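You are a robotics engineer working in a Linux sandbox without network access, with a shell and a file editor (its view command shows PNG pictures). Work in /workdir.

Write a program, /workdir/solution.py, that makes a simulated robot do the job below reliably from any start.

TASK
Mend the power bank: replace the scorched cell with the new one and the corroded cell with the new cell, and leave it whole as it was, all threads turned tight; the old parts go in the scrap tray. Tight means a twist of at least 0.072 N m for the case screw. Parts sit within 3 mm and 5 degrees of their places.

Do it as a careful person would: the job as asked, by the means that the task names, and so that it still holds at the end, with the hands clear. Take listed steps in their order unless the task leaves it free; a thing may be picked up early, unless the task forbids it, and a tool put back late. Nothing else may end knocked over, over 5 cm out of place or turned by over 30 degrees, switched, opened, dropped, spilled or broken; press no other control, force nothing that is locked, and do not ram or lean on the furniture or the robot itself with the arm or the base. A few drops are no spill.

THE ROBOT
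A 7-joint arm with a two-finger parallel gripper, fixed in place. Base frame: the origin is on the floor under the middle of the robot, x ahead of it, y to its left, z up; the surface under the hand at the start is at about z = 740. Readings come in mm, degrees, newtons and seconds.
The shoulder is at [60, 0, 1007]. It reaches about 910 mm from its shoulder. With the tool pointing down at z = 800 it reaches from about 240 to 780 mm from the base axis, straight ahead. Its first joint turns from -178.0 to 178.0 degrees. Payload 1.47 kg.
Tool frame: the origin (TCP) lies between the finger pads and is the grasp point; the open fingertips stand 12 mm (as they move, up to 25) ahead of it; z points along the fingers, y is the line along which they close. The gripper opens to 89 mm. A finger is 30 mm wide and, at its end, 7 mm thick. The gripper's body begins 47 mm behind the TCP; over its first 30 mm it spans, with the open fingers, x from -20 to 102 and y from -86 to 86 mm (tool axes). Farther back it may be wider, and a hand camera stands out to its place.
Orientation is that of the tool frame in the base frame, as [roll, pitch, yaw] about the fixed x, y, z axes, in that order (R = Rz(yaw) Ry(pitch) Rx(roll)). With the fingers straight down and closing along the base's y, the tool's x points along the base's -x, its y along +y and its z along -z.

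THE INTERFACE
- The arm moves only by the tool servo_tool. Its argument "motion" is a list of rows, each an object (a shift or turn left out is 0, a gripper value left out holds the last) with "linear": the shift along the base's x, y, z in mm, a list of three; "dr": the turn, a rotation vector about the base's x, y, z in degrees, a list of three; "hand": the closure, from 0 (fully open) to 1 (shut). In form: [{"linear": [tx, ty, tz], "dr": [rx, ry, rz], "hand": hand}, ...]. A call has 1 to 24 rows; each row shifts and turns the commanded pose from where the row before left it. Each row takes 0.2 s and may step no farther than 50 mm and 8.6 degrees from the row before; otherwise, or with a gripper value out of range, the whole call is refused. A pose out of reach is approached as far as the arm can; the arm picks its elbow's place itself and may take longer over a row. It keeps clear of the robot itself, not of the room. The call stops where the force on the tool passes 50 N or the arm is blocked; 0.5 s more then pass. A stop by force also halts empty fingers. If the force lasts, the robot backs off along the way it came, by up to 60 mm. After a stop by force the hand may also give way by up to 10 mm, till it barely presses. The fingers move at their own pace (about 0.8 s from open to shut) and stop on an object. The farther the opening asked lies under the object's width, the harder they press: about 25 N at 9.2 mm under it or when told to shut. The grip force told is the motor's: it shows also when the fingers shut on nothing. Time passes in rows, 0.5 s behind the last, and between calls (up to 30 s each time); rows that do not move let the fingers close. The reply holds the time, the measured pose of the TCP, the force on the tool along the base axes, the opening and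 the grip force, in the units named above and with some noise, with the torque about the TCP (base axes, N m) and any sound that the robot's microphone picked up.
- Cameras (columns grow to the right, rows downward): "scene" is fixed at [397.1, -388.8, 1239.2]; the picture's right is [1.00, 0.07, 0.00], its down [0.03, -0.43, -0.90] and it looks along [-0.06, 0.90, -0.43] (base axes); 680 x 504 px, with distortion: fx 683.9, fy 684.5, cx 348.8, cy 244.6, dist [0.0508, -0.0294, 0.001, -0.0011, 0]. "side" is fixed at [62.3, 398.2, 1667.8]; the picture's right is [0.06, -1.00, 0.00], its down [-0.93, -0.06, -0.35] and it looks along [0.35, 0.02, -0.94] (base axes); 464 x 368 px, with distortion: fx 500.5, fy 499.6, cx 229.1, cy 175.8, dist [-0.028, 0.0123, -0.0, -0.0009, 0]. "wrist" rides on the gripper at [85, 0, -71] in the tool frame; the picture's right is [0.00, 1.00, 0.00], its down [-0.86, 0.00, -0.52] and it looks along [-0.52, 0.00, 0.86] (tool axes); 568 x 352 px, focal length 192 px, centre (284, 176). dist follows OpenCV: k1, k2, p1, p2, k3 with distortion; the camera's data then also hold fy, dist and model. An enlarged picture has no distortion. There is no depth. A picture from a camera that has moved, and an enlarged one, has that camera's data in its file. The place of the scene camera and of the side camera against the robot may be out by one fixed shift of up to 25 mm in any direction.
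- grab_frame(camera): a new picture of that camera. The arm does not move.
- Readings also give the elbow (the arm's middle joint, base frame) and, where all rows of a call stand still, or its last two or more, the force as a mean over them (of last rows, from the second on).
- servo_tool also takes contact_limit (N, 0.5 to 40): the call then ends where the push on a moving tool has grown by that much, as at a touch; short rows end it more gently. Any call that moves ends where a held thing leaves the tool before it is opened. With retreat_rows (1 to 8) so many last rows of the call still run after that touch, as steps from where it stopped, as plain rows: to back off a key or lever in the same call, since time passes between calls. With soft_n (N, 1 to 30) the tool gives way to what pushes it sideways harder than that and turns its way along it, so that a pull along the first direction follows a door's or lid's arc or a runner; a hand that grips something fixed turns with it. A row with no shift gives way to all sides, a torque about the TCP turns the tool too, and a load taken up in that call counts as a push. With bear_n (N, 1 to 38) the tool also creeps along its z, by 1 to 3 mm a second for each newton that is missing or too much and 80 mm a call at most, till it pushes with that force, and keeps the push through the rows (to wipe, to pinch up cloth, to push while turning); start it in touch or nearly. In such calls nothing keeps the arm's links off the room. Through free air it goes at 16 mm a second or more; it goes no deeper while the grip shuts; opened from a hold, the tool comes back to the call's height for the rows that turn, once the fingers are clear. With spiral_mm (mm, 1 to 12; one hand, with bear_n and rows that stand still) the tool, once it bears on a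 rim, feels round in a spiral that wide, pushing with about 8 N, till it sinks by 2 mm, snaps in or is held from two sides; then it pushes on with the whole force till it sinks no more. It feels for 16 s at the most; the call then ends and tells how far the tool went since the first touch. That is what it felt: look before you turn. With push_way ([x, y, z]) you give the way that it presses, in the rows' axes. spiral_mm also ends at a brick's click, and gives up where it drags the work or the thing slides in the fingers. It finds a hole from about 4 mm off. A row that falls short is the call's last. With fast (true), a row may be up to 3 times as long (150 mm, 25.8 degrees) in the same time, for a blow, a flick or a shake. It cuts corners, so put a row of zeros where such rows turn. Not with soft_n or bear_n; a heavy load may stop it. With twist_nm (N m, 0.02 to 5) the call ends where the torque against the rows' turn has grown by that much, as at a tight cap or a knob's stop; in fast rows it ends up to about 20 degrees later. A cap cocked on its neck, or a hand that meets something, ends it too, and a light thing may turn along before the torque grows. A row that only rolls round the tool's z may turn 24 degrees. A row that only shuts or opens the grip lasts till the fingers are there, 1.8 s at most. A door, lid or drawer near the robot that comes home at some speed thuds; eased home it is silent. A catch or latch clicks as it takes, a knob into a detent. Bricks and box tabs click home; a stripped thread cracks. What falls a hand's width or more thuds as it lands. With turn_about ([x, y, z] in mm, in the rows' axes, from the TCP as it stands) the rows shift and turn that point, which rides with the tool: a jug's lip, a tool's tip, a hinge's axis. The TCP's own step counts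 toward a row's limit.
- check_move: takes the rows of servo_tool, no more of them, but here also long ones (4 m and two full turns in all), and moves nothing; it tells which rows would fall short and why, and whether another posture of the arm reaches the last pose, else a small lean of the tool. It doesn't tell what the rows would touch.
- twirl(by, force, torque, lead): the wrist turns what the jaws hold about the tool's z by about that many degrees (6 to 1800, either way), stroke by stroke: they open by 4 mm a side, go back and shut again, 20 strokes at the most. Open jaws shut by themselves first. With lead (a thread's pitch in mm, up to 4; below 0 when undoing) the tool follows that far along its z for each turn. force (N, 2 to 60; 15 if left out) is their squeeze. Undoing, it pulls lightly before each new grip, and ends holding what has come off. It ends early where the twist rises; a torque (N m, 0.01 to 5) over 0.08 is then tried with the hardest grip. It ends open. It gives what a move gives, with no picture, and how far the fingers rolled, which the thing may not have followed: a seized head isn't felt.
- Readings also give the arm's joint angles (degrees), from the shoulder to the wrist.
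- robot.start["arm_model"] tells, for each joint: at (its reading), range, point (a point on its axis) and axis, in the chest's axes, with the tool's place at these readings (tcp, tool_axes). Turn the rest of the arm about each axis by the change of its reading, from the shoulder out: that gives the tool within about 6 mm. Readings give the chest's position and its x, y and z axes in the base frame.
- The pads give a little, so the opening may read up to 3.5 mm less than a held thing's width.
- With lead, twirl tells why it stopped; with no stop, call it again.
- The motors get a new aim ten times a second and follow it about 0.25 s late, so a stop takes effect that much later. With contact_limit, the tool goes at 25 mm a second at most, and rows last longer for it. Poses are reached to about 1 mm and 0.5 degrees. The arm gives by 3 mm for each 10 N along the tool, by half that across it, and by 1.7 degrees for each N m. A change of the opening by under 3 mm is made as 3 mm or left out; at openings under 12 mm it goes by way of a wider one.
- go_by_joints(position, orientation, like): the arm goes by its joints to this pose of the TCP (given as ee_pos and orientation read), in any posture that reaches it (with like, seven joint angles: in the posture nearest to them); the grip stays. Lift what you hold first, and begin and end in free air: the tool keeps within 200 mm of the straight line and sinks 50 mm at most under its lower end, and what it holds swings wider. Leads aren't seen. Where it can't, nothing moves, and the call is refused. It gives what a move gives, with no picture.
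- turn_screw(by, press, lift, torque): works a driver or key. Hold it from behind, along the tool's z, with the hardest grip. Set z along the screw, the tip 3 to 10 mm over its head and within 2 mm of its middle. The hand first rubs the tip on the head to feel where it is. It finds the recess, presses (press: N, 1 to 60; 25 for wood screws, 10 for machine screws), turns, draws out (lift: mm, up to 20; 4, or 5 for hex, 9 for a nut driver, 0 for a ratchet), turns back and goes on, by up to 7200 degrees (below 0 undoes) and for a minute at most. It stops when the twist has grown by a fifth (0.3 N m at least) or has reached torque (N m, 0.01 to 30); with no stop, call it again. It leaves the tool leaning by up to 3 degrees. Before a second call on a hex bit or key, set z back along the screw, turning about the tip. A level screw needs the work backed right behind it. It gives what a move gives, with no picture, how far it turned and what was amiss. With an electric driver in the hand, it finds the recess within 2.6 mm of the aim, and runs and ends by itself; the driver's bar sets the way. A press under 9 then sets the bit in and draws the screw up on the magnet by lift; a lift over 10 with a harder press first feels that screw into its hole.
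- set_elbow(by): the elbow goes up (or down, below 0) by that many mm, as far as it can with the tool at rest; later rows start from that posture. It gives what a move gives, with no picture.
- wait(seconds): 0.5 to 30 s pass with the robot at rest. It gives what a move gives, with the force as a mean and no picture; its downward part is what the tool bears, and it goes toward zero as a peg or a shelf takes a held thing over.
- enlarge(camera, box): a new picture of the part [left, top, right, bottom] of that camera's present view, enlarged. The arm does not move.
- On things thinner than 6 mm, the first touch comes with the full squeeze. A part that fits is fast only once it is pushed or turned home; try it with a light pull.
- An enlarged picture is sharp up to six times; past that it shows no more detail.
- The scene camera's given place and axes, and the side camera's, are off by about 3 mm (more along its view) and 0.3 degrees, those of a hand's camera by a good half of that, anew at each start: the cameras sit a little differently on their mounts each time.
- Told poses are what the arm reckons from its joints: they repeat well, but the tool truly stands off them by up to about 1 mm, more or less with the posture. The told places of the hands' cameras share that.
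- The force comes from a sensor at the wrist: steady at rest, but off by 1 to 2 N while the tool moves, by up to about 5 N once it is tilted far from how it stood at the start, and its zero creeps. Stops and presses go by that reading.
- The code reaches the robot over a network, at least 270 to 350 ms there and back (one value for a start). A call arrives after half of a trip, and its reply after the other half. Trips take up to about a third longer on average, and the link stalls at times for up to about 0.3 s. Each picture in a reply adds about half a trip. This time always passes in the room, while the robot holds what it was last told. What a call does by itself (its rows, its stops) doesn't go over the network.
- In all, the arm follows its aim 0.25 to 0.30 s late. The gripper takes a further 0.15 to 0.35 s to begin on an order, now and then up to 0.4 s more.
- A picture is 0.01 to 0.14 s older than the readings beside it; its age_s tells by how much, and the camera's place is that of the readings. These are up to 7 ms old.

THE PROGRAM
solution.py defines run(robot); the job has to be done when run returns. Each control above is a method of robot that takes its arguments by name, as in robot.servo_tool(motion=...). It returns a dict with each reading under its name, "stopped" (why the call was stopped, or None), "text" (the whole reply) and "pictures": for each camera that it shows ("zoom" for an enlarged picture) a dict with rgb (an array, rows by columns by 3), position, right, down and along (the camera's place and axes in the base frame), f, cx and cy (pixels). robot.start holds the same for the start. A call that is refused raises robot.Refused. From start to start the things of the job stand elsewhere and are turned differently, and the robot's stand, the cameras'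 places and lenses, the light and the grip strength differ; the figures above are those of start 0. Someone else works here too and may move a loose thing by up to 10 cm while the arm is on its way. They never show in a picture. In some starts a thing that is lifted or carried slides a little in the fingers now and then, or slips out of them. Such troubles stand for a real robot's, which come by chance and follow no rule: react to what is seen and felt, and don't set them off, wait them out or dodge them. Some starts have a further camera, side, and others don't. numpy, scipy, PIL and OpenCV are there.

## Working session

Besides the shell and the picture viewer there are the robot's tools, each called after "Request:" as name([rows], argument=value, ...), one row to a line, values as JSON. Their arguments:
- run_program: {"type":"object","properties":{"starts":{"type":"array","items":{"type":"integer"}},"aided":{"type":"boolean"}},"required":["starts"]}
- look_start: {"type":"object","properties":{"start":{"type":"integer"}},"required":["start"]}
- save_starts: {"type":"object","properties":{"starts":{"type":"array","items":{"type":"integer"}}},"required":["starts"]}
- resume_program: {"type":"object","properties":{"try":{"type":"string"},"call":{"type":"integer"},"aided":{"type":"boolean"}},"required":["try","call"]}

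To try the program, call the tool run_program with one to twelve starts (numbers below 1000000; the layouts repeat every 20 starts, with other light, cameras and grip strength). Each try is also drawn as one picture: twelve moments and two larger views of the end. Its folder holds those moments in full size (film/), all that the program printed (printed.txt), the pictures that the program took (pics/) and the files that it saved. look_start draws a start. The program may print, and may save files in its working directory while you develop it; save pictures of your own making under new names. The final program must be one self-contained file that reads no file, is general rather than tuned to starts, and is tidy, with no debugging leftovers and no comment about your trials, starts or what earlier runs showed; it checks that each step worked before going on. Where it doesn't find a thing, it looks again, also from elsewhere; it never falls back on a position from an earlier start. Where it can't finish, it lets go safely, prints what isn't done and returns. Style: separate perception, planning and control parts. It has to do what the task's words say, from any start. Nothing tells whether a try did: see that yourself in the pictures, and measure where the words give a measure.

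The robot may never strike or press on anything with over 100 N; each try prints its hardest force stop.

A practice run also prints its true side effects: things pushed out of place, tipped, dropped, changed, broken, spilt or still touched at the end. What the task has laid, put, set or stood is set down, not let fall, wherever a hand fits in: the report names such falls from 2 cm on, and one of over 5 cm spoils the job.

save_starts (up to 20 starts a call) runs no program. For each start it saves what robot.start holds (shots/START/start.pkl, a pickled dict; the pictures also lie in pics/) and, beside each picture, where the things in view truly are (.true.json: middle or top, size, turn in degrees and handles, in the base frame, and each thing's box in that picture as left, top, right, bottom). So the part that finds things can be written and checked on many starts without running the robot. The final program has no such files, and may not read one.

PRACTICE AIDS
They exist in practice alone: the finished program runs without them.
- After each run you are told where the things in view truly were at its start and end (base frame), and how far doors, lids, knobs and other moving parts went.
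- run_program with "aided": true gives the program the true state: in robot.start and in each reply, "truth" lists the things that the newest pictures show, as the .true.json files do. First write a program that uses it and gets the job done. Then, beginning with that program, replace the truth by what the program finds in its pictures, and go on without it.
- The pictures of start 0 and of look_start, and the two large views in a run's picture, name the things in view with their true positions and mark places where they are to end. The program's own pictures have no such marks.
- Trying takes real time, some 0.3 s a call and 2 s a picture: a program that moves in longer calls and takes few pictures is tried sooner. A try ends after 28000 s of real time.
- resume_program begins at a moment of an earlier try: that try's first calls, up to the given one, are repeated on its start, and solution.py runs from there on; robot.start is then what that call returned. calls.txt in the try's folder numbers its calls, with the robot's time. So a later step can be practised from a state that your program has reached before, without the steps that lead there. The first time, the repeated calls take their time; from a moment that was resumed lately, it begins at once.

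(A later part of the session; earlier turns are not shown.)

Request:
run_program(starts=[168,170,172,174,177,179,181,182,184,195])

```text
start 168: the program ran to its end; ended at 1240 s after 507 calls; force stops 0; side effects: none; picture: runs/059_start168/film.png
truly, at the start (base frame, mm): lower case middle [520.0, 223.0, 789.0], turned -45.0 degrees; circuit board middle [520.0, 223.0, 824.0], turned -45.0 degrees; top cover middle [520.0, 223.0, 808.0], turned -45.0 degrees; cell middle [655.0, 47.0, 776.0], turned -45.0 degrees; cell middle [698.0, 5.0, 776.0], turned -45.0 degrees; case screw middle [478.0, 265.0, 833.0], turned -45.0 degrees; case screw middle [562.0, 181.0, 833.0], turned -45.0 degrees; scrap tray top [358.0, 298.0, 742.0], turned -69.0 degrees; scrap tray middle [358.0, 298.0, 755.0], turned -69.0 degrees; stubby screwdriver middle [719.0, 72.0, 792.0], turned -3.0 degrees
truly, at the end (base frame, mm): lower case middle [520.0, 223.0, 789.0], turned -45.0 degrees; circuit board middle [521.0, 223.0, 824.0], turned -45.0 degrees; top cover middle [521.0, 222.0, 808.0], turned -45.0 degrees; cell middle [506.0, 238.0, 782.0], turned -45.0 degrees; cell middle [536.0, 208.0, 782.0], turned -45.0 degrees; case screw middle [478.0, 265.0, 833.0], turned 168.0 degrees; case screw middle [562.0, 180.0, 833.0], turned 167.0 degrees; scorched cell middle [346.0, 320.0, 774.0], turned -45.0 degrees; corroded cell middle [362.0, 279.0, 774.0], turned -45.0 degrees; scrap tray top [358.0, 298.0, 742.0], turned -69.0 degrees; scrap tray middle [358.0, 298.0, 755.0], turned -69.0 degrees; stubby screwdriver middle [718.0, 63.0, 792.0], turned -14.0 degrees; leaflet middle [789.0, 385.0, 873.0], turned -41.0 degrees
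#244 The board: it is not where it was.
#439 The screwdriver: injected drop.

start 170: the program ran to its end; ended at 1511 s after 628 calls; force stops 0; side effects: none; picture: runs/059_start170/film.png
truly, at the start (base frame, mm): lower case middle [414.0, 399.0, 789.0], turned -45.0 degrees; circuit board middle [414.0, 399.0, 824.0], turned -45.0 degrees; top cover middle [414.0, 399.0, 808.0], turned -45.0 degrees; cell middle [549.0, 224.0, 776.0], turned -45.0 degrees; cell middle [592.0, 182.0, 776.0], turned -45.0 degrees; case screw middle [372.0, 442.0, 833.0], turned -45.0 degrees; case screw middle [456.0, 357.0, 833.0], turned -45.0 degrees; scrap tray top [331.0, 709.0, 742.0], turned -76.0 degrees; stubby screwdriver middle [613.0, 249.0, 792.0], turned -3.0 degrees
truly, at the end (base frame, mm): lower case middle [414.0, 400.0, 789.0], turned -45.0 degrees; circuit board middle [414.0, 400.0, 824.0], turned -45.0 degrees; top cover middle [414.0, 399.0, 808.0], turned -45.0 degrees; cell middle [399.0, 415.0, 782.0], turned -45.0 degrees; cell middle [428.0, 385.0, 782.0], turned -45.0 degrees; case screw middle [372.0, 442.0, 833.0], turned 169.0 degrees; case screw middle [456.0, 358.0, 833.0], turned 168.0 degrees; scorched cell middle [317.0, 666.0, 774.0], turned -135.0 degrees; corroded cell middle [312.0, 705.0, 774.0], turned -75.0 degrees; scrap tray top [331.0, 709.0, 742.0], turned -76.0 degrees; stubby screwdriver middle [416.0, 483.0, 754.0], turned -27.0 degrees; leaflet middle [641.0, 562.0, 873.0], turned -48.0 degrees; scrap tray middle [331.0, 709.0, 755.0], turned -76.0 degrees
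#450 The screwdriver: injected drop.
#484 The screwdriver: there is no way to grip it.
#513 The screwdriver: there is no way to grip it.
#542 The screwdriver: there is no way to grip it.
#562 The screwdriver: there is no way to grip it.
#582 The screwdriver: there is no way to grip it.
#602 The screwdriver: there is no way to grip it.
#622 The screwdriver: there is no way to grip it.
#624 Not done: putting the screwdriver back, as the screwdriver could not be handled.

start 172: the program ran to its end; ended at 1123 s after 489 calls; force stops 0; side effects: none; picture: runs/059_start172/film.png
truly, at the start (base frame, mm): lower case middle [425.0, -110.0, 789.0], turned -90.0 degrees; circuit board middle [425.0, -110.0, 824.0], turned -90.0 degrees; top cover middle [425.0, -110.0, 808.0], turned -90.0 degrees; cell middle [397.0, -330.0, 776.0], turned -90.0 degrees; cell middle [397.0, -390.0, 776.0], turned -90.0 degrees; case screw middle [425.0, -51.0, 833.0], turned -90.0 degrees; case screw middle [425.0, -170.0, 833.0], turned -90.0 degrees; scrap tray top [500.0, 202.0, 742.0], turned -118.0 degrees; stubby screwdriver middle [460.0, -357.0, 792.0], turned -48.0 degrees
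truly, at the end (base frame, mm): lower case middle [425.0, -110.0, 789.0], turned -90.0 degrees; circuit board middle [425.0, -110.0, 824.0], turned -90.0 degrees; top cover middle [425.0, -109.0, 808.0], turned -90.0 degrees; cell middle [426.0, -89.0, 782.0], turned -90.0 degrees; cell middle [424.0, -131.0, 782.0], turned -90.0 degrees; case screw middle [425.0, -50.0, 833.0], turned 123.0 degrees; case screw middle [425.0, -169.0, 833.0], turned 133.0 degrees; scorched cell middle [511.0, 218.0, 774.0], turned -90.0 degrees; corroded cell middle [490.0, 179.0, 774.0], turned -91.0 degrees; scrap tray top [500.0, 202.0, 742.0], turned -118.0 degrees; stubby screwdriver middle [508.0, -286.0, 756.0], turned 174.0 degrees; leaflet middle [732.0, -102.0, 873.0], turned -86.0 degrees; scrap tray middle [500.0, 202.0, 755.0], turned -118.0 degrees
#390 The screwdriver: injected drop.
#474 Not done: putting the screwdriver back, as the screwdriver is not to be found.
#487 Stopped: a screw is only as tight as the fingers could turn it. Not done: tightening the screws, the last check.

start 174: the program ran to its end; ended at 1510 s after 634 calls; force stops 0; side effects: none; picture: runs/059_start174/film.png
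truly, at the start (base frame, mm): lower case middle [425.0, -160.0, 789.0], turned -90.0 degrees; circuit board middle [425.0, -160.0, 824.0], turned -90.0 degrees; top cover middle [425.0, -160.0, 808.0], turned -90.0 degrees; cell middle [397.0, -380.0, 776.0], turned -90.0 degrees; cell middle [397.0, -440.0, 776.0], turned -90.0 degrees; case screw middle [425.0, -101.0, 833.0], turned -90.0 degrees; case screw middle [425.0, -220.0, 833.0], turned -90.0 degrees; scrap tray top [352.0, 66.0, 742.0], turned -107.0 degrees; scrap tray middle [352.0, 66.0, 755.0], turned -107.0 degrees; leaflet middle [637.0, -282.0, 873.0], turned -86.0 degrees; stubby screwdriver middle [460.0, -407.0, 792.0], turned -48.0 degrees
truly, at the end (base frame, mm): lower case middle [425.0, -160.0, 789.0], turned -90.0 degrees; circuit board middle [426.0, -160.0, 824.0], turned -90.0 degrees; top cover middle [425.0, -160.0, 808.0], turned -90.0 degrees; cell middle [425.0, -139.0, 782.0], turned -90.0 degrees; cell middle [426.0, -182.0, 782.0], turned -90.0 degrees; case screw middle [425.0, -101.0, 833.0], turned 139.0 degrees; case screw middle [425.0, -220.0, 833.0], turned 138.0 degrees; scorched cell middle [359.0, 85.0, 774.0], turned -90.0 degrees; corroded cell middle [346.0, 44.0, 774.0], turned -90.0 degrees; scrap tray top [352.0, 66.0, 742.0], turned -107.0 degrees; stubby screwdriver middle [474.0, -122.0, 754.0], turned -108.0 degrees; leaflet middle [638.0, -282.0, 873.0], turned -86.0 degrees; scrap tray middle [352.0, 66.0, 755.0], turned -107.0 degrees
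#398 The screwdriver: injected drop.
#432 The screwdriver: there is no way to grip it.
#463 The screwdriver: there is no way to grip it.
#494 The screwdriver: there is no way to grip it.
#525 The screwdriver: there is no way to grip it.
#556 The screwdriver: there is no way to grip it.
#587 The screwdriver: there is no way to grip it.
#618 The screwdriver: there is no way to grip it.
#620 Not done: putting the screwdriver back, as the screwdriver could not be handled.
#632 Stopped: a screw is only as tight as the fingers could turn it. Not done: tightening the screws, the last check.

start 177: the program ran to its end; ended at 1083 s after 463 calls; force stops 0; side effects: none; picture: runs/059_start177/film.png
truly, at the start (base frame, mm): lower case middle [378.0, 364.0, 789.0], turned -45.0 degrees; circuit board middle [378.0, 364.0, 824.0], turned -45.0 degrees; top cover middle [378.0, 364.0, 808.0], turned -45.0 degrees; cell middle [514.0, 189.0, 776.0], turned -45.0 degrees; cell middle [557.0, 146.0, 776.0], turned -45.0 degrees; case screw middle [336.0, 406.0, 833.0], turned -45.0 degrees; case screw middle [420.0, 322.0, 833.0], turned -45.0 degrees; scrap tray top [204.0, 578.0, 742.0], turned -77.0 degrees; stubby screwdriver middle [578.0, 214.0, 792.0], turned -3.0 degrees; scrap tray middle [204.0, 578.0, 755.0], turned -77.0 degrees; leaflet middle [514.0, 591.0, 873.0], turned -37.0 degrees
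truly, at the end (base frame, mm): lower case middle [379.0, 364.0, 789.0], turned -45.0 degrees; circuit board middle [378.0, 364.0, 824.0], turned -45.0 degrees; top cover middle [379.0, 364.0, 808.0], turned -45.0 degrees; cell middle [364.0, 379.0, 782.0], turned -45.0 degrees; cell middle [393.0, 348.0, 782.0], turned -59.0 degrees; case screw middle [337.0, 406.0, 833.0], turned 179.0 degrees; case screw middle [420.0, 321.0, 833.0], turned 169.0 degrees; scorched cell middle [200.0, 598.0, 774.0], turned -45.0 degrees; corroded cell middle [209.0, 555.0, 774.0], turned -45.0 degrees; scrap tray top [204.0, 578.0, 742.0], turned -77.0 degrees; stubby screwdriver middle [428.0, 497.0, 749.0], turned -40.0 degrees; leaflet middle [514.0, 591.0, 873.0], turned -37.0 degrees; scrap tray middle [204.0, 578.0, 755.0], turned -77.0 degrees
#386 The screwdriver: injected drop.
#449 Not done: putting the screwdriver back, as the screwdriver is not to be found.
#461 Stopped: a screw is only as tight as the fingers could turn it. Not done: tightening the screws, the last check.

start 179: the program ran to its end; ended at 1330 s after 550 calls; force stops 0; side effects: none; picture: runs/059_start179/film.png
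truly, at the start (base frame, mm): lower case middle [414.0, 258.0, 789.0], turned -45.0 degrees; circuit board middle [414.0, 258.0, 824.0], turned -45.0 degrees; top cover middle [414.0, 258.0, 808.0], turned -45.0 degrees; cell middle [549.0, 83.0, 776.0], turned -45.0 degrees; cell middle [592.0, 40.0, 776.0], turned -45.0 degrees; case screw middle [372.0, 300.0, 833.0], turned -45.0 degrees; case screw middle [456.0, 216.0, 833.0], turned -45.0 degrees; scrap tray top [249.0, 417.0, 742.0], turned -65.0 degrees; scrap tray middle [249.0, 417.0, 755.0], turned -65.0 degrees
truly, at the end (base frame, mm): lower case middle [414.0, 258.0, 789.0], turned -45.0 degrees; circuit board middle [414.0, 258.0, 824.0], turned -45.0 degrees; top cover middle [415.0, 258.0, 808.0], turned -45.0 degrees; cell middle [400.0, 273.0, 782.0], turned -45.0 degrees; cell middle [430.0, 243.0, 782.0], turned -44.0 degrees; case screw middle [372.0, 300.0, 833.0], turned 166.0 degrees; case screw middle [456.0, 216.0, 833.0], turned 170.0 degrees; scorched cell middle [240.0, 438.0, 774.0], turned -45.0 degrees; corroded cell middle [259.0, 398.0, 774.0], turned -45.0 degrees; scrap tray top [249.0, 417.0, 742.0], turned -65.0 degrees; stubby screwdriver middle [570.0, 170.0, 756.0], turned 7.0 degrees; scrap tray middle [249.0, 417.0, 755.0], turned -65.0 degrees; leaflet middle [649.0, 459.0, 873.0], turned -64.0 degrees
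#399 The screwdriver: injected drop.
#420 The screwdriver: there is no way to grip it.
#440 The screwdriver: there is no way to grip it.
#461 The screwdriver: there is no way to grip it.
#482 The screwdriver: there is no way to grip it.
#502 The screwdriver: there is no way to grip it.
#523 The screwdriver: there is no way to grip it.
#544 The screwdriver: there is no way to grip it.
#546 Not done: putting the screwdriver back, as the screwdriver could not be handled.

start 181: the program ran to its end; ended at 1816 s after 750 calls; force stops 0; side effects: none; picture: runs/059_start181/film.png
truly, at the start (base frame, mm): lower case middle [555.0, 329.0, 789.0], turned -45.0 degrees; circuit board middle [555.0, 329.0, 824.0], turned -45.0 degrees; top cover middle [555.0, 329.0, 808.0], turned -45.0 degrees; cell middle [691.0, 153.0, 776.0], turned -45.0 degrees; cell middle [733.0, 111.0, 776.0], turned -45.0 degrees; case screw middle [513.0, 371.0, 833.0], turned -45.0 degrees; case screw middle [597.0, 287.0, 833.0], turned -45.0 degrees; scrap tray top [438.0, 504.0, 742.0], turned -78.0 degrees; stubby screwdriver middle [754.0, 178.0, 792.0], turned -3.0 degrees
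truly, at the end (base frame, mm): lower case middle [556.0, 329.0, 789.0], turned -45.0 degrees; circuit board middle [556.0, 328.0, 824.0], turned -45.0 degrees; top cover middle [556.0, 328.0, 808.0], turned -45.0 degrees; cell middle [541.0, 343.0, 782.0], turned -45.0 degrees; cell middle [571.0, 314.0, 782.0], turned -45.0 degrees; case screw middle [514.0, 371.0, 833.0], turned 180.0 degrees; case screw middle [598.0, 287.0, 833.0], turned 167.0 degrees; scorched cell middle [434.0, 526.0, 774.0], turned -45.0 degrees; corroded cell middle [442.0, 483.0, 774.0], turned -46.0 degrees; scrap tray top [438.0, 504.0, 742.0], turned -78.0 degrees; stubby screwdriver middle [749.0, 176.0, 792.0], turned -133.0 degrees; scrap tray middle [438.0, 504.0, 755.0], turned -78.0 degrees; leaflet middle [797.0, 518.0, 873.0], turned -52.0 degrees
#245 The board: it slipped out of the fingers.
#412 The screwdriver: injected drop.
#453 The screwdriver: it slipped out of the fingers.
#519 The screwdriver: it has moved too far in the fingers.
#557 The screwdriver: it has moved too far in the fingers.
#595 The screwdriver: it has moved too far in the fingers.
#629 The screwdriver: it slipped out of the fingers.
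#682 The screwdriver: the arm does not reach there.

start 182: the program ran to its end; ended at 1155 s after 485 calls; force stops 0; side effects: none; picture: runs/059_start182/film.png
truly, at the start (base frame, mm): lower case middle [378.0, 293.0, 789.0], turned -45.0 degrees; circuit board middle [378.0, 293.0, 824.0], turned -45.0 degrees; top cover middle [378.0, 293.0, 808.0], turned -45.0 degrees; cell middle [514.0, 118.0, 776.0], turned -45.0 degrees; cell middle [557.0, 76.0, 776.0], turned -45.0 degrees; case screw middle [336.0, 335.0, 833.0], turned -45.0 degrees; case screw middle [420.0, 251.0, 833.0], turned -45.0 degrees; scrap tray top [246.0, 516.0, 742.0], turned -57.0 degrees; stubby screwdriver middle [578.0, 143.0, 792.0], turned -3.0 degrees
truly, at the end (base frame, mm): lower case middle [379.0, 293.0, 789.0], turned -45.0 degrees; circuit board middle [379.0, 293.0, 824.0], turned -45.0 degrees; top cover middle [379.0, 293.0, 808.0], turned -45.0 degrees; cell middle [364.0, 308.0, 782.0], turned -45.0 degrees; cell middle [393.0, 279.0, 782.0], turned -45.0 degrees; case screw middle [337.0, 335.0, 833.0], turned 165.0 degrees; case screw middle [421.0, 251.0, 833.0], turned 156.0 degrees; scorched cell middle [233.0, 534.0, 774.0], turned -45.0 degrees; corroded cell middle [256.0, 497.0, 774.0], turned -45.0 degrees; scrap tray top [246.0, 516.0, 742.0], turned -57.0 degrees; stubby screwdriver middle [451.0, 372.0, 756.0], turned -131.0 degrees; scrap tray middle [246.0, 516.0, 755.0], turned -57.0 degrees; leaflet middle [606.0, 507.0, 873.0], turned -25.0 degrees
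#408 The screwdriver: injected drop.
#481 Not done: putting the screwdriver back, as the screwdriver is not to be found.

start 184: the program ran to its end; ended at 1507 s after 627 calls; force stops 0; side effects: none; picture: runs/059_start184/film.png
truly, at the start (base frame, mm): lower case middle [520.0, 293.0, 789.0], turned -45.0 degrees; circuit board middle [520.0, 293.0, 824.0], turned -45.0 degrees; top cover middle [520.0, 293.0, 808.0], turned -45.0 degrees; cell middle [656.0, 118.0, 776.0], turned -45.0 degrees; cell middle [698.0, 76.0, 776.0], turned -45.0 degrees; case screw middle [478.0, 335.0, 833.0], turned -45.0 degrees; case screw middle [562.0, 251.0, 833.0], turned -45.0 degrees; scrap tray top [272.0, 503.0, 742.0], turned -16.0 degrees; stubby screwdriver middle [719.0, 143.0, 792.0], turned -3.0 degrees
truly, at the end (base frame, mm): lower case middle [520.0, 293.0, 789.0], turned -45.0 degrees; circuit board middle [521.0, 293.0, 824.0], turned -45.0 degrees; top cover middle [521.0, 293.0, 808.0], turned -45.0 degrees; cell middle [505.0, 308.0, 782.0], turned -45.0 degrees; cell middle [535.0, 278.0, 782.0], turned -45.0 degrees; case screw middle [478.0, 335.0, 833.0], turned 166.0 degrees; case screw middle [563.0, 251.0, 833.0], turned 163.0 degrees; scorched cell middle [251.0, 510.0, 774.0], turned -45.0 degrees; corroded cell middle [293.0, 498.0, 774.0], turned -45.0 degrees; scrap tray top [272.0, 503.0, 742.0], turned -16.0 degrees; stubby screwdriver middle [576.0, 355.0, 754.0], turned -142.0 degrees; leaflet middle [711.0, 459.0, 873.0], turned -54.0 degrees; scrap tray middle [272.0, 503.0, 755.0], turned -16.0 degrees
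#413 The screwdriver: injected drop.
#447 The screwdriver: there is no way to grip it.
#476 The screwdriver: there is no way to grip it.
#505 The screwdriver: there is no way to grip it.
#534 The screwdriver: there is no way to grip it.
#563 The screwdriver: there is no way to grip it.
#592 The screwdriver: there is no way to grip it.
#621 The screwdriver: there is no way to grip it.
#623 Not done: putting the screwdriver back, as the screwdriver could not be handled.

start 195: the program ran to its end; ended at 1150 s after 485 calls; force stops 0; side effects: none; picture: runs/059_start195/film.png
truly, at the start (base frame, mm): lower case middle [425.0, -10.0, 789.0], turned -90.0 degrees; circuit board middle [425.0, -10.0, 824.0], turned -90.0 degrees; top cover middle [425.0, -10.0, 808.0], turned -90.0 degrees; cell middle [397.0, -230.0, 776.0], turned -90.0 degrees; cell middle [397.0, -290.0, 776.0], turned -90.0 degrees; case screw middle [425.0, 49.0, 833.0], turned -90.0 degrees; case screw middle [425.0, -70.0, 833.0], turned -90.0 degrees; scrap tray top [530.0, 194.0, 742.0], turned -99.0 degrees; scrap tray middle [530.0, 194.0, 755.0], turned -99.0 degrees; leaflet middle [727.0, 40.0, 873.0], turned -89.0 degrees; stubby screwdriver middle [460.0, -257.0, 792.0], turned -48.0 degrees
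truly, at the end (base frame, mm): lower case middle [425.0, -10.0, 789.0], turned -90.0 degrees; circuit board middle [425.0, -10.0, 824.0], turned -90.0 degrees; top cover middle [425.0, -11.0, 808.0], turned -90.0 degrees; cell middle [425.0, 11.0, 782.0], turned -91.0 degrees; cell middle [425.0, -31.0, 782.0], turned -90.0 degrees; case screw middle [425.0, 49.0, 833.0], turned 124.0 degrees; case screw middle [425.0, -70.0, 833.0], turned 125.0 degrees; scorched cell middle [534.0, 214.0, 774.0], turned -90.0 degrees; corroded cell middle [526.0, 170.0, 774.0], turned -90.0 degrees; stubby screwdriver middle [610.0, 63.0, 754.0], turned 84.0 degrees; scrap tray middle [530.0, 194.0, 755.0], turned -99.0 degrees; leaflet middle [728.0, 40.0, 873.0], turned -89.0 degrees
#409 The screwdriver: injected drop.
#481 Not done: putting the screwdriver back, as the screwdriver is not to be found.
```

```bash
cd /workdir && ls && wc -l src/*.py && diff -r src src_058 | head -150
```

```text
dev
log.txt
pics
runs
shots
solution.py
src
src_028
src_038
src_047
src_050
src_055
src_058
src_old
start0
tmp
  221 src/a_geometry.py
  317 src/b_vision.py
  431 src/c_finders.py
  297 src/d_planning.py
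  191 src/e_control.py
  550 src/f_skills.py
   86 src/g_job.py
 2093 total
diff -r src/d_planning.py src_058/d_planning.py
5,7d4
< FARTHEST_ASIDE = 105.0  # how far from the fixture's middle line a detour may lead
< 
< 
104,108c101,104
< def detours(frame, start, goal, side):
<     """Ways from start to goal, as lists of stops: straight, and round the fixture's front (side -1) or back (1)."""
<     across, aside = frame.R[:, 0], side * frame.R[:, 1]
<     (x0, y0, _), (x1, y1, _) = frame.inv()([start.p, goal.p])
<     past = np.clip(x1, -115, 115) - x0
---
> def detours(frame, start, goal):
>     """Ways from start to goal, as lists of stops: straight, and round the front of the fixture."""
>     across, front = frame.R[:, 0], -frame.R[:, 1]
>     past = np.clip(frame.inv()(goal.p)[0], -115, 115) - frame.inv()(start.p)[0]
110,112c106
<         if any(swerve and side * y + swerve > FARTHEST_ASIDE for y, swerve in ((y0, out), (y1, back))):
<             continue
<         yield start.shifted(out * aside), goal.shifted(back * aside), goal
---
>         yield start.shifted(out * front), goal.shifted(back * front), goal
114c108
<             yield start.shifted(out * aside), start.shifted(out * aside + past * across), goal
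---
>             yield start.shifted(out * front), start.shifted(out * front + past * across), goal
117c111
< def low_route(terrain, points, start, goal, wrist, margin, side):
---
> def low_route(terrain, points, start, goal, wrist, margin):
120c114
<     for stops in detours(terrain.frame, start, goal, side):
---
>     for stops in detours(terrain.frame, start, goal):
247d240
<     The screwdriver, which rolls in a wide arc, is given more room to the table's edge.
255c248
<     bare, apart = (cv2.erode(gaps.astype(np.float32), footprint).ravel() for gaps in (bare, apart))
---
>     bare, apart = (cv2.erode(room.astype(np.float32), footprint).ravel() for room in (bare, apart))
258,259c251
<     room = 60 if isinstance(part, Driver) else 28
<     merit = (np.minimum(bare, room) + 0.5 * np.minimum(apart, 60) - 0.03 * way - 0.25 * np.maximum(out - 540, 0)
---
>     merit = (np.minimum(bare, 28) + 0.5 * np.minimum(apart, 60) - 0.03 * way - 0.25 * np.maximum(out - 540, 0)
diff -r src/f_skills.py src_058/f_skills.py
257,261c257,258
<         """Takes the held part low over the bench to a little above the place.
< 
<         The upright screwdriver, which would tumble far, goes on the side away from the table's edge.
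<         """
<         arm, goal = self.arm, place * self.held.inv()
---
>         """Takes the held part low over the bench to a little above the place."""
>         arm = self.arm
263,264c260
<         side = 1 if isinstance(part, Driver) and (arm.aim * self.held).stands(30) else -1
<         arm.travel(low_route(Terrain(self.bench, part), points, arm.aim, goal, arm.wrist, margin, side))
---
>         arm.travel(low_route(Terrain(self.bench, part), points, arm.aim, place * self.held.inv(), arm.wrist, margin))
```

```bash
cd /workdir && cat src/g_job.py
```

```text
# ======================================================================================================================
# The job
# ======================================================================================================================

class Job:
    def __init__(self, robot):
        self.arm = Arm(robot)
        self.steps = [('finding the things', self.prepare),
                      ('opening the case', self.open_case),
                      ('replacing the scorched cell', lambda: self.replace('scorched')),
                      ('replacing the corroded cell', lambda: self.replace('corroded')),
                      ('closing the case', self.close_case),
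                      ('tightening the screws', lambda: self.screws.do_up()),
                      ('the last check', self.check)]
        self.scout = self.bench = self.carrier = self.screws = self.cover = self.board = None
        self.kinds, self.cells, self.spares, self.scrapped = [], [], [], []

    def prepare(self):
        self.scout = scout = Scout(self.arm)
        self.bench = bench = scout.bench
        self.carrier = Carrier(scout)
        scout.survey()
        scout.calibrate()
        scout.look_at_holder()
        self.cover = bench.add(Cover('cover', bench.case.raised(DECK)))
        self.board = bench.add(Board('board', bench.case.raised(POST_TOP)))
        self.cells = [bench.add(Cell('cell', bench.socket(x))) for x in SOCKETS]
        self.spares = [bench.add(Cell('new cell', bench.holder.nudged((*hole, HOLDER_FLOOR)))) for hole in CELL_HOLES]
        driver = bench.add(Driver('screwdriver', bench.holder.nudged((*DRIVER_HOLE, HOLDER_FLOOR), (0, 0, 90))))
        self.screws = Screws(self.carrier, self.cover, driver)

    def open_case(self):
        self.screws.undo()
        try:
            self.carrier.park(self.cover)
        except Stuck:
            self.scout.look_at_cover(self.cover)
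            for x in SCREWS:
                self.screws.by_hand(x, 1, THREAD - 2)
            self.carrier.park(self.cover)
        self.carrier.park(self.board)
        self.scout.look_at_case()
        self.kinds = self.scout.look_at_cells(lambda kinds: kinds.count('scorched') == kinds.count('corroded') == 1)

    def replace(self, kind):
        k = self.kinds.index(kind)
        old, new = self.cells[k], self.spares.pop(0)
        old.name, old.colour, old.pose = f'{kind} cell', 'dull', self.bench.socket(SOCKETS[k])
        try:
            self.carrier.scrap(old, self.scrapped)
        except Trouble as trouble:
            print(f'Not done: putting the {old.name} in the tray, as {trouble}.')
            self.scout.look_at_cells(lambda kinds: kinds[k] is None)
        self.scrapped.append(old)
        self.carrier.mount(new, SOCKETS[k], SOCKET_FLOOR)

    def close_case(self):
        self.scout.look_at_cells(lambda kinds: all(kind == 'good' for kind in kinds))
        self.carrier.mount(self.board, 0, POST_TOP)
        self.carrier.mount(self.cover, 0, DECK)

    def check(self):
        self.scout.look_at_cover(self.cover)

    def withdraw(self):
        """Takes the hand clear of everything."""
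        arm = self.arm
        with suppress(Setback):
            if arm.holding:
                arm.feel(arm.tool.p[2] - TABLE, 1.2)
        with suppress(Setback):
            arm.open(min(WIDEST, arm.gap + 12))
            arm.rise(max(10, TABLE + 230 - arm.tool.p[2]), 12)

    def mend(self):
        try:
            while self.steps:
                self.steps[0][1]()
                self.steps.pop(0)
        except (Trouble, Setback, self.arm.robot.Refused) as trouble:
            print(f'Stopped: {trouble}. Not done: {", ".join(name for name, _ in self.steps)}.')
        self.withdraw()


def run(robot):
    Job(robot).mend()
```

```bash
cd /workdir && cat src/f_skills.py
```

```text
# ======================================================================================================================
# Control: looking for things
# ======================================================================================================================

def over(frame, x, y, z, yaw=90):
    """The upright tool at a place given in a frame."""
    return frame * Pose.down((x, y, z), yaw)


class Scout:
    """Takes the hand camera to where it sees things, and notes them on the bench."""

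    def __init__(self, arm):
        self.arm, self.eyes = arm, Eyes(arm)
        self.bench = Bench(self.locate())

    def locate(self):
        """Finds the fixture: from the fixed cameras first, then from above."""
        def places():
            yield from (pose.p for pose in fixture_candidates(self.eyes.far() + [self.eyes.wide()]))
            yield from (SHOULDER + turn([0, 0, a]) @ (480, 0, 0) for a in (30, -10, 70, -50))

        for near in places():
            near = within(near, 600)
            self.arm.go(camera_over(near, bearing(near - SHOULDER), LOOKOUT), WIDEST, LOOKOUT - 25)
            view = self.eyes.wide()
            frame = find_fixture(view, near)
            if frame:
                self.eyes.white = table_white(view, frame)
                return frame
        raise Trouble('the power bank is not to be found')

    def overviews(self):
        """Pictures of the whole bench, each from another place."""
        for x, y in ((0, -20), (-160, 70), (160, 70), (-160, -100), (160, -100)):
            self.arm.go(over(self.bench.fixture, x, y, LOOKOUT - TABLE), WIDEST)
            yield self.eyes.wide()

    def survey(self):
        bench = self.bench
        for view in self.overviews():
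            bench.table = bench.table or bare_table(view, bench.fixture)
            bench.holder = bench.holder or spot_holder(view, bench.fixture)
            bench.tray = bench.tray or find_tray(view, bench.fixture, 420)
            if bench.holder and bench.tray:
                return
        raise Trouble('the new cells or the scrap tray are not to be found')

    def calibrate(self):
        """Calibrates the hand camera on the closed bank and feels the height of the cover."""
        arm, bench, views = self.arm, self.bench, []
        for yaw in (90, 180, 0):
            arm.go(over(bench.case, 0, 0, 170, yaw))
            views.append(self.eyes.close(np.vstack([Box.upright(bench.case, FIXTURE_HALF, FIXTURE_TOP, 20).skin(),
                                                    Box.upright(bench.case, COVER_HALF, COVER_TOP, 90).skin()]), 6))
        cameras = [view.camera for view in views]
        _, fixture, case, _ = calibrate(views, cameras, bench.fixture, 3.0)
        top = COVER_TOP + finger_tip(15)
        arm.go(over(case, 0, 0, top + 10), 15)
        touched = arm.feel(20)
        fixture = fixture.at_height(arm.tool.p[2] - top)
        arm.rise(10)
        self.eyes.mount, bench.fixture, bench.case, share = calibrate(views, cameras, fixture, LEVEL)
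        if not touched or share < 0.5:
            raise Trouble('the power bank does not look as it should')
        bench.holder, bench.tray = (pose.at_height(bench.fixture.p[2]) for pose in (bench.holder, bench.tray))

    def look_at_holder(self):
        bench = self.bench
        for x, y in ((0, -90), (0, -60), (-30, -45), (30, -75)):
            near = bench.holder
            self.arm.go(over(near, x, y, 190))
            holder = find_holder(self.eyes.close(Box.upright(near, (80, 90), HOLDER_TOP).skin()), near)
            bench.holder = holder or near
            if holder and length(holder.p - near.p) < 5:
                return
        raise Trouble('the block with the new cells is not to be found')

    def look_at_case(self):
        bench = self.bench
        for x, y in ((0, -60), (-20, -40), (20, -75)):
            self.arm.go(over(bench.case, x, y, 150))
            case = find_case(self.eyes.close(Box.upright(bench.case, CASE_HALF, STANDOFF_TOP, POST_TOP).skin()),
                             bench.case)
            if case:
                bench.case = case
                return
        raise Trouble('the open case does not look as it should')

    def look_at_cells(self, wanted):
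        """The kinds of the cells in the sockets, from the first side from which they seem as wanted(kinds)."""
        case = self.bench.case
        for x, yaw in ((0, 90), (0, -90), (25, 90)):
            self.arm.go(over(case, x, 0, 150, yaw))
            kinds = cell_kinds(self.eyes.close(Box.upright(case, (55, 10), POST_TOP, DECK).skin()), self.bench)
            if wanted(kinds):
                return kinds
        raise Trouble(f'the cells in the case seem to be {kinds}')

    def look_at_cover(self, cover):
        """Measures the cover on the case, and the case by it."""
        for x, y in ((0, -50), (20, -30)):
            self.arm.go(over(cover.pose, x, y, 120))
            if self.sight(cover):
                self.bench.case = Pose.level(cover.pose.p, cover.pose.yaw).at_height(self.bench.fixture.p[2])
                return
        raise Trouble('the cover does not sit on the case')

    def glance_at_tray(self, cells):
        """Looks for the tray from where the hand is; cells in it go along. Returns whether it was seen."""
        bench = self.bench
        tray = find_tray(self.eyes.wide(), bench.tray, 130)
        if tray and length(tray.p - bench.tray.p) > 6:
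            for cell in filter(bench.in_tray, cells):
                cell.pose = tray * bench.tray.inv() * cell.pose
            bench.tray = tray
        return tray is not None

    def look_at_tray(self, cells):
        for x, y in ((0, -70), (80, -100), (-80, -100)):
            self.arm.go(over(Pose(self.bench.tray.p, self.bench.fixture.R), x, y, 240))
            if self.glance_at_tray(cells):
                return
        raise Trouble('the scrap tray is not to be found')

    def look_at_driver(self, driver):
        """Measures how the screwdriver leans in its hole. Returns whether it stands there."""
        holder = self.bench.holder
        hole, yaw = holder((*DRIVER_HOLE, (HOLDER_FLOOR + HOLDER_TOP) / 2)), holder.yaw + 90
        cap = holder((*DRIVER_HOLE, HOLDER_FLOOR + CAP))
        for _ in range(2):
            self.arm.go(camera_over(cap, yaw, TABLE + 150), HANDLE_WIDTH + 20)
            found = find_cap(self.eyes.close(cap, 40), cap, yaw)
            if not found or length((found.p - hole)[:2]) > 12:
                return False
            cap = found.p
        lean = np.degrees(np.cross(UP, unit(cap - hole)))
        driver.pose = Pose(hole - (HOLDER_TOP - HOLDER_FLOOR) / 2 * UP, found.R).swung(lean, hole)
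        return True

    def sight(self, part):
        """Measures a part anew from where the hand is. Returns whether it is about where it was thought to be."""
        pose = find_resting([self.eyes.close(part.skin(part.pose), 10)], part, part.pose, self.bench.boxes(part))
        part.pose = pose or part.pose
        return pose is not None

    def in_hand(self, part, held):
        """A held part's pose in the tool's frame, which was held when last known, or None."""
        pose = self.arm.tool * held
        view = self.eyes.close(np.vstack([part.skin(pose), part.skin(pose.raised(-15))]))
        return find_held(view, part, held, self.bench.boxes(part))

    def circle(self, point, picture):
        """Takes a picture from each of four sides of a point."""
        views, top = [], max(part.skin(part.pose)[:, 2].max() for part in self.bench.parts)
        for pose in circle_round(point, Terrain(self.bench)):
            with suppress(Setback):
                self.arm.go(pose, WIDEST, max(CLEAR, top + 10))
            views.append(picture())
        return views

    def suspects(self, part):
        """Poses at which a lost part may be: round where it was last, back in its hole, then all over the bench."""
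        for k, near in enumerate([part.middle, *self.bench.fixture([(0, -60, 0), (-230, 0, 0), (230, -30, 0)])]):
            spots = part.spots(self.circle(near, self.eyes.wide), near, self.bench, 180, 3.0)
            yield from (pose for score, pose in spots[:2] if score > 0.58)
            if k == 0:
                yield part.rested
            yield from (pose for score, pose in spots[:2] if 0.15 < score <= 0.58)

    def hunt(self, part):
        """Finds a part that is not where it was."""
        for suspect in self.suspects(part):
            near = suspect((0, 0, part.height / 2))
            views = self.circle(near, lambda: self.eyes.close(part.skin(suspect), 25))
            pose = (suspect is part.rested and find_resting(views, part, suspect, self.bench.boxes(part))
                    or find_fallen(views, part, near, self.bench))
            if pose:
                part.pose, part.hunted, part.lost = pose, pose, False
                return
        raise Trouble(f'the {part.name} is not to be found')


# ======================================================================================================================
# Control: moving parts
# ======================================================================================================================

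class Carrier:
    """Picks parts up and puts them down. held is the part's pose in the tool's frame."""

    def __init__(self, scout):
        self.scout, self.arm, self.bench = scout, scout.arm, scout.bench
        self.hold = self.held = None
        self.failed = []

    def persist(self, part, step):
        """Does a step with a part, and after a setback finds the part again and starts the step anew."""
        for _ in range(8):
            try:
                if part.lost:
                    self.scout.hunt(part)
                return step()
            except Setback as setback:
                print(f'The {part.name}: {setback}.')
                self.let_go(part)
                part.lost = True
        raise Trouble(f'the {part.name} could not be handled')

    def over_part(self, part, tool):
        """The tool raised, if need be, till the hand clears the part."""
        return tool.raised(max(0, part.skin(part.pose)[:, 2].max() + 15 - tool(hand_points(0))[:, 2].min()))

    def pick(self, part, places, choice):
        """Takes the part in a hold of this choice that suits one of the places, and returns that place.

        Where there is none, it first sets the part down in a handier way.
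        """
        for _ in range(5):
            terrain = Terrain(self.bench, part)
            plan = choose_hold(part, choice, places, terrain, self.failed)
            if plan:
                return self.take(part, *plan)
            plan = next(filter(None, (choose_hold(part, any_holds(part), stops, terrain, self.failed)
                                      for stops in stopovers(self.bench, part, terrain))), None)
            if not plan:
                break
            self.set_down(part, self.take(part, *plan))
            self.scout.hunt(part)
        self.failed.clear()
        raise Setback('there is no way to grip it')

    def take(self, part, hold, pose, place):
        """Grips the part and lifts it a little. Returns the place."""
        sure = part.pose is part.hunted or isinstance(part, Driver)
        arm, self.hold, part.pose, part.rested = self.arm, hold, pose, pose
        self.failed.append(pose * hold.tool)
        arm.go(self.over_part(part, (pose * hold.tool).nudged((0, 0, -APPROACH))), hold.opening)
        if not sure and not self.scout.sight(part):
            self.failed.pop()
            raise Setback('it is not where it was')
        grip, empty = part.pose * hold.tool, arm.force[2]
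        start = grip.nudged((0, 0, -APPROACH))
        arm.move(drawn_in(start.at_height(arm.aim.p[2])))
        arm.reach(start, grip.nudged((0, 0, -3)), step=5, contact_limit=4)
        arm.reach(grip)
        arm.grasp(hold.width)
        self.failed.pop()
        self.held = hold.tool.inv().shifted(arm.tool.inv()(grip.p) * [1, 0, 1])
        arm.rise(7, 3)
        if isinstance(part, Cover) and empty - arm.force[2] > 2.0:
            arm.feel(10)
            self.release(part, part.pose)
            raise Stuck('the cover does not come off')
        return place

    def carry(self, part, place, margin=12.0):
        """Takes the held part low over the bench to a little above the place.

        The upright screwdriver, which would tumble far, goes on the side away from the table's edge.
        """
        arm, goal = self.arm, place * self.held.inv()
        points = np.vstack([part.skin(self.held, 4), hand_points(arm.gap)])
        side = 1 if isinstance(part, Driver) and (arm.aim * self.held).stands(30) else -1
        arm.travel(low_route(Terrain(self.bench, part), points, arm.aim, goal, arm.wrist, margin, side))

    def check_grip(self, part):
        """Looks whether the part has slid in the fingers."""
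        seen = self.scout.in_hand(part, self.held)
        if seen is None:
            self.arm.rest()
            raise Setback('it has moved too far in the fingers')
        if np.abs(part.skin(seen) - part.skin(self.held)).max() > 2:
            self.held = seen

    def lower(self, part, place, slack, check):
        """Lowers the part till it bears. Where that is too early, it checks the grip and feels round for the way in."""
        arm = self.arm
        for width in (0, 4, 4, 7):
            self.carry(part, place)
            goal = place * self.held.inv()
            arm.reach(goal.at_height(arm.aim.p[2]))
            if not arm.feel(arm.aim.p[2] - goal.p[2] + 8, 1.2):
                raise Setback('nothing bears it')
            if width and arm.tool.p[2] - goal.p[2] > slack:
                arm.spiral(width)
            if arm.tool.p[2] - goal.p[2] <= slack:
                return
            arm.rise(5)
            check(part)
        raise Setback('it does not go into its place')

    def release(self, part, place):
        self.arm.open(self.hold.opening)
        part.pose, part.rested, self.held = place, place, None
        self.arm.move(drawn_in(self.over_part(part, self.arm.aim)), step=8)

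    def put(self, part, place, slack=2.5):
        self.lower(part, place, slack, self.check_grip)
        self.release(part, place)
        if not self.scout.sight(part):
            raise Setback('it did not stay where it was put')

    def set_down(self, part, place):
        """Puts the held part on the table."""
        self.carry(part, place.raised(15))
        self.check_grip(part)
        self.lower(part, place, 5, self.check_grip)
        self.release(part, place)

    def let_go(self, part):
        """Frees the hand. What it still holds is set down first; the screwdriver at a slant, so that it lies down."""
        arm = self.arm
        with suppress(Setback):
            for place in table_places(self.bench, part, (60, 30), count=1) if arm.holding else ():
                slanted = Pose.down(place.p, place.yaw).nudged((0, 0, 0), (0, 55, 0))
                pose = (slanted if isinstance(part, Driver) else arm.tool) * self.held
                self.carry(part, pose.shifted(place.p - 100 * UP - pose((0, 0, part.height / 2))))
        with suppress(Setback):
            if arm.holding:
                arm.feel(arm.tool.p[2] - TABLE, 1.2)
        if self.held:
            part.pose, self.held = arm.tool * self.held, None
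        if self.hold:
            arm.open(max(arm.gap, self.hold.opening))
        arm.rise(max(10, CLEAR + 25 - arm.tool.p[2]))

    def park(self, part):
        """Sets the cover or the board aside on the table."""
        def step():
            if self.bench.on_table(part.pose):
                return
            places = table_places(self.bench, part, part.half, 270 if isinstance(part, Cover) else 170)
            self.set_down(part, self.pick(part, places, holds(part)))
            if not self.scout.sight(part):
                raise Setback('it did not stay where it was put')

        self.persist(part, step)

    def scrap(self, cell, others):
        """Puts a cell in the tray, and follows the tray if it has moved meanwhile."""
        def step():
            if bench.in_tray(cell):
                return
            scout.look_at_tray(others)
            place = self.pick(cell, tray_places(bench, cell), any_holds(cell))
            for _ in range(3):
                tray = bench.tray
                self.carry(cell, place.raised(TRAY_TOP + 6))
                if not scout.glance_at_tray(others):
                    self.arm.rise(90, 15)
                    if not scout.glance_at_tray(others):
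                        raise Setback('the tray is gone')
                if bench.tray is tray:
                    break
                place = free_pose(cell, self.hold, tray_places(bench, cell), Terrain(bench, cell))
                if place is None:
                    raise Setback('this grip does not reach into the tray')
            self.put(cell, place, 20)

        bench, scout = self.bench, self.scout
        self.persist(cell, step)

    def mount(self, part, x, z):
        """Puts a part in its place in the case, given in the case's frame. The grip is checked in front of it."""
        def step():
            if part.sits_at(self.bench.case.nudged((x, 0, z))):
                return
            self.scout.look_at_case()
            place = self.pick(part, [self.bench.case.nudged((x, 0, z))], holds(part))
            self.carry(part, place.shifted(self.bench.case.R @ (0, -58, 50 - z)))
            self.check_grip(part)
            self.put(part, place)

        self.persist(part, step)


# ======================================================================================================================
# Control: the screws
# ======================================================================================================================

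class Screws:
    """Turns the two screws of the cover: with the fingers while they run freely, with the screwdriver where not."""

    STROKE, TIGHT = 240.0, 0.2

    def __init__(self, carrier, cover, driver):
        self.carrier, self.scout, self.arm, self.bench = carrier, carrier.scout, carrier.arm, carrier.bench
        self.cover, self.driver = cover, driver

    def above(self, x, z):
        """The tool over a screw with its wrist in the middle of its range and its fingertips z over the cover."""
        goal = over(self.bench.case, x, 0, COVER_TOP + z)
        return goal.nudged((0, 0, 0), (0, 0, -wrist_after(self.arm.wrist, self.arm.aim, goal)))

    def height(self, x):
        """How far a screw stands out of its seat, by touch."""
        seated = self.above(x, HEAD_HEIGHT + finger_tip(0))
        self.arm.go(seated.raised(THREAD + 7), 0, COVER_TOP + TABLE + 12)
        self.arm.feel(THREAD + 9)
        height = self.arm.tool.p[2] - seated.p[2]
        self.arm.rise(10)
        return height

    def straddle(self, x, level):
        """Takes the open fingers round a screw's head, with their tips this far over the cover. Returns that pose."""
        arm, goal = self.arm, self.above(x, finger_tip(HEAD_WIDTH) + level)
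        arm.go(goal.raised(16 - level), 16, COVER_TOP + TABLE + 12)
        arm.move(goal.raised(2), step=4, contact_limit=4)
        arm.move(goal)
        arm.settle(goal)
        return goal

    def twiddle(self, x, way, height, strokes):
        """Turns a screw that stands out by height with the fingers: way 1 undoes it, -1 does it up."""
        arm, lead = self.arm, way * PITCH * self.STROKE / 360
        levels = np.clip(height - 1.8 + lead * np.arange(strokes), 0.4, 3.0)
        floor = self.straddle(x, levels[0]).p[2] - levels[0]
        for k, level in enumerate(levels):
            arm.roll(-way * self.STROKE / (1 if k else 2), floor + level - arm.aim.p[2])
            before = arm.force
            arm.shut(HEAD_WIDTH)
            arm.roll(way * self.STROKE, 0.6 * lead)
            push = (arm.force - before) * [1, 1, 0]
            arm.open(15)
            if length(push) > 1.5:
                arm.move(arm.aim.shifted(min(0.15, 0.7 / length(push)) * push))
        arm.rise(16, 5)

    def by_hand(self, x, way, height):
        """Turns a screw till it is free or seated. Returns how far it still has to go."""
        end = THREAD if way > 0 else 0.0
        for _ in range(3):
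            before, strokes = height, abs(end - height) / PITCH * 360 / self.STROKE
            try:
                self.twiddle(x, way, height, max(1, int(strokes + 1.8 if way > 0 else strokes)))
            except Setback as setback:
                print(f'A screw: {setback}.')
                self.arm.open(16)
                self.arm.rise(20, 5)
                self.scout.look_at_cover(self.cover)
                before = -way * THREAD + end
            height = self.height(x)
            if way * (end - height) < 0.7 or way * (height - before) < 0.7:
                break
        return way * (end - height)

    def wring(self, x):
        """Does a seated screw up as hard as the fingers can."""
        self.straddle(x, 0.2)
        self.arm.call('twirl', by=240, force=60, torque=self.TIGHT)
        self.arm.forget_aim()
        self.arm.rise(16, 5)

    def undo(self):
        for x in SCREWS:
            left = self.by_hand(x, 1, 0.0)
            if left > 1.5:
                self.with_driver([x], -1)
                left = self.by_hand(x, 1, THREAD - left)
            if left > 1.5:
                raise Trouble('a screw does not come undone')

    def do_up(self):
        self.scout.look_at_cover(self.cover)
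        for x in SCREWS:
            self.by_hand(x, -1, THREAD)
        left = list(SCREWS)
        try:
            self.with_driver(left, 1)
        except Trouble as trouble:
            print(f'Not done: putting the screwdriver back, as {trouble}.')
        for x in left:
            self.wring(x)
        if left:
            raise Trouble('a screw is only as tight as the fingers could turn it')

    def upright(self, x, z):
        """The screwdriver's pose with its tip z over the cover, and the hand camera looking along the cover."""
        return self.bench.case.nudged((x, 0, COVER_TOP + z), (0, 0, 180))

    def measure_tip(self, driver):
        """Finds the held screwdriver's tip: how far out by a touch on the cover, and where across in a picture."""
        arm, carrier, pads = self.arm, self.carrier, np.array([0, 0, 12.0])
        for x in (0, -8, 8):
            carrier.carry(driver, self.upright(x, 10), 28)
            if not arm.feel(45, 1.0):
                raise Setback('its tip is not to be felt')
            near = (arm.tool.inv() * self.bench.case)((x, 0, COVER_TOP))
            arm.rise(3)
            tip = find_tip(self.scout.eyes.close(arm.tool(near), 18), near)
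            if tip is not None:
                lean = np.degrees(np.cross(carrier.held.R[:, 2], unit(pads - tip)))
                carrier.held = Pose(tip, turn(lean) @ carrier.held.R)
                return
        raise Setback('its tip is not to be seen')

    def drive(self, x, way):
        """Tightens a screw (way 1) or breaks it loose (way -1) with the held screwdriver. Returns whether it did."""
        arm, carrier = self.arm, self.carrier
        for k in range(6):
            if k:
                self.measure_tip(self.driver)
            start = self.upright(x, HEAD_HEIGHT + 7)
            carrier.carry(self.driver, start)
            goal = start * carrier.held.inv()
            arm.move(goal, step=5)
            arm.settle(goal, 0.4)
            arm.call('turn_screw', by=720 if way > 0 else -150, press=10, lift=4, torque=self.TIGHT * (1.5 - way / 2))
            arm.forget_aim()
            tip = self.upright(x, HEAD_HEIGHT - RECESS).inv()((arm.tool * carrier.held).p)
            tight = 'twist' in arm.stopped and tip[2] < 1.6 and length(tip[:2]) < 4
            arm.rise(15, 3)
            if tight or way < 0:
                return True
        return False

    def with_driver(self, left, way):
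        """Fetches the screwdriver, drives the screws that are left, strikes them off and puts it back."""
        carrier, driver = self.carrier, self.driver
        hole = self.bench.holder.nudged((*DRIVER_HOLE, HOLDER_FLOOR), (0, 0, 100))

        def put_back(place, check):
            carrier.lower(driver, place, 5, check)
            carrier.release(driver, place)
            if not self.scout.look_at_driver(driver):
                raise Setback('it did not stay in its hole')

        def step():
            if length(driver.pose.p - hole.p) > 15:
                place = carrier.pick(driver, [hole], any_holds(driver))
                carrier.carry(driver, place.raised(HOLDER_TOP + 10))
                carrier.check_grip(driver)
                put_back(place, carrier.check_grip)
            if not left:
                return
            self.scout.look_at_cover(self.cover)
            if not self.scout.look_at_driver(driver):
                raise Setback('it is not in its hole')
            carrier.pick(driver, [self.upright(0, 10)], holds(driver))
            home = Pose.level(hole.p, driver.pose.yaw)
            self.measure_tip(driver)
            for x in list(left):
                if self.drive(x, way):
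                    left.remove(x)
            self.measure_tip(driver)
            put_back(home, self.measure_tip)

        carrier.persist(driver, step)
```

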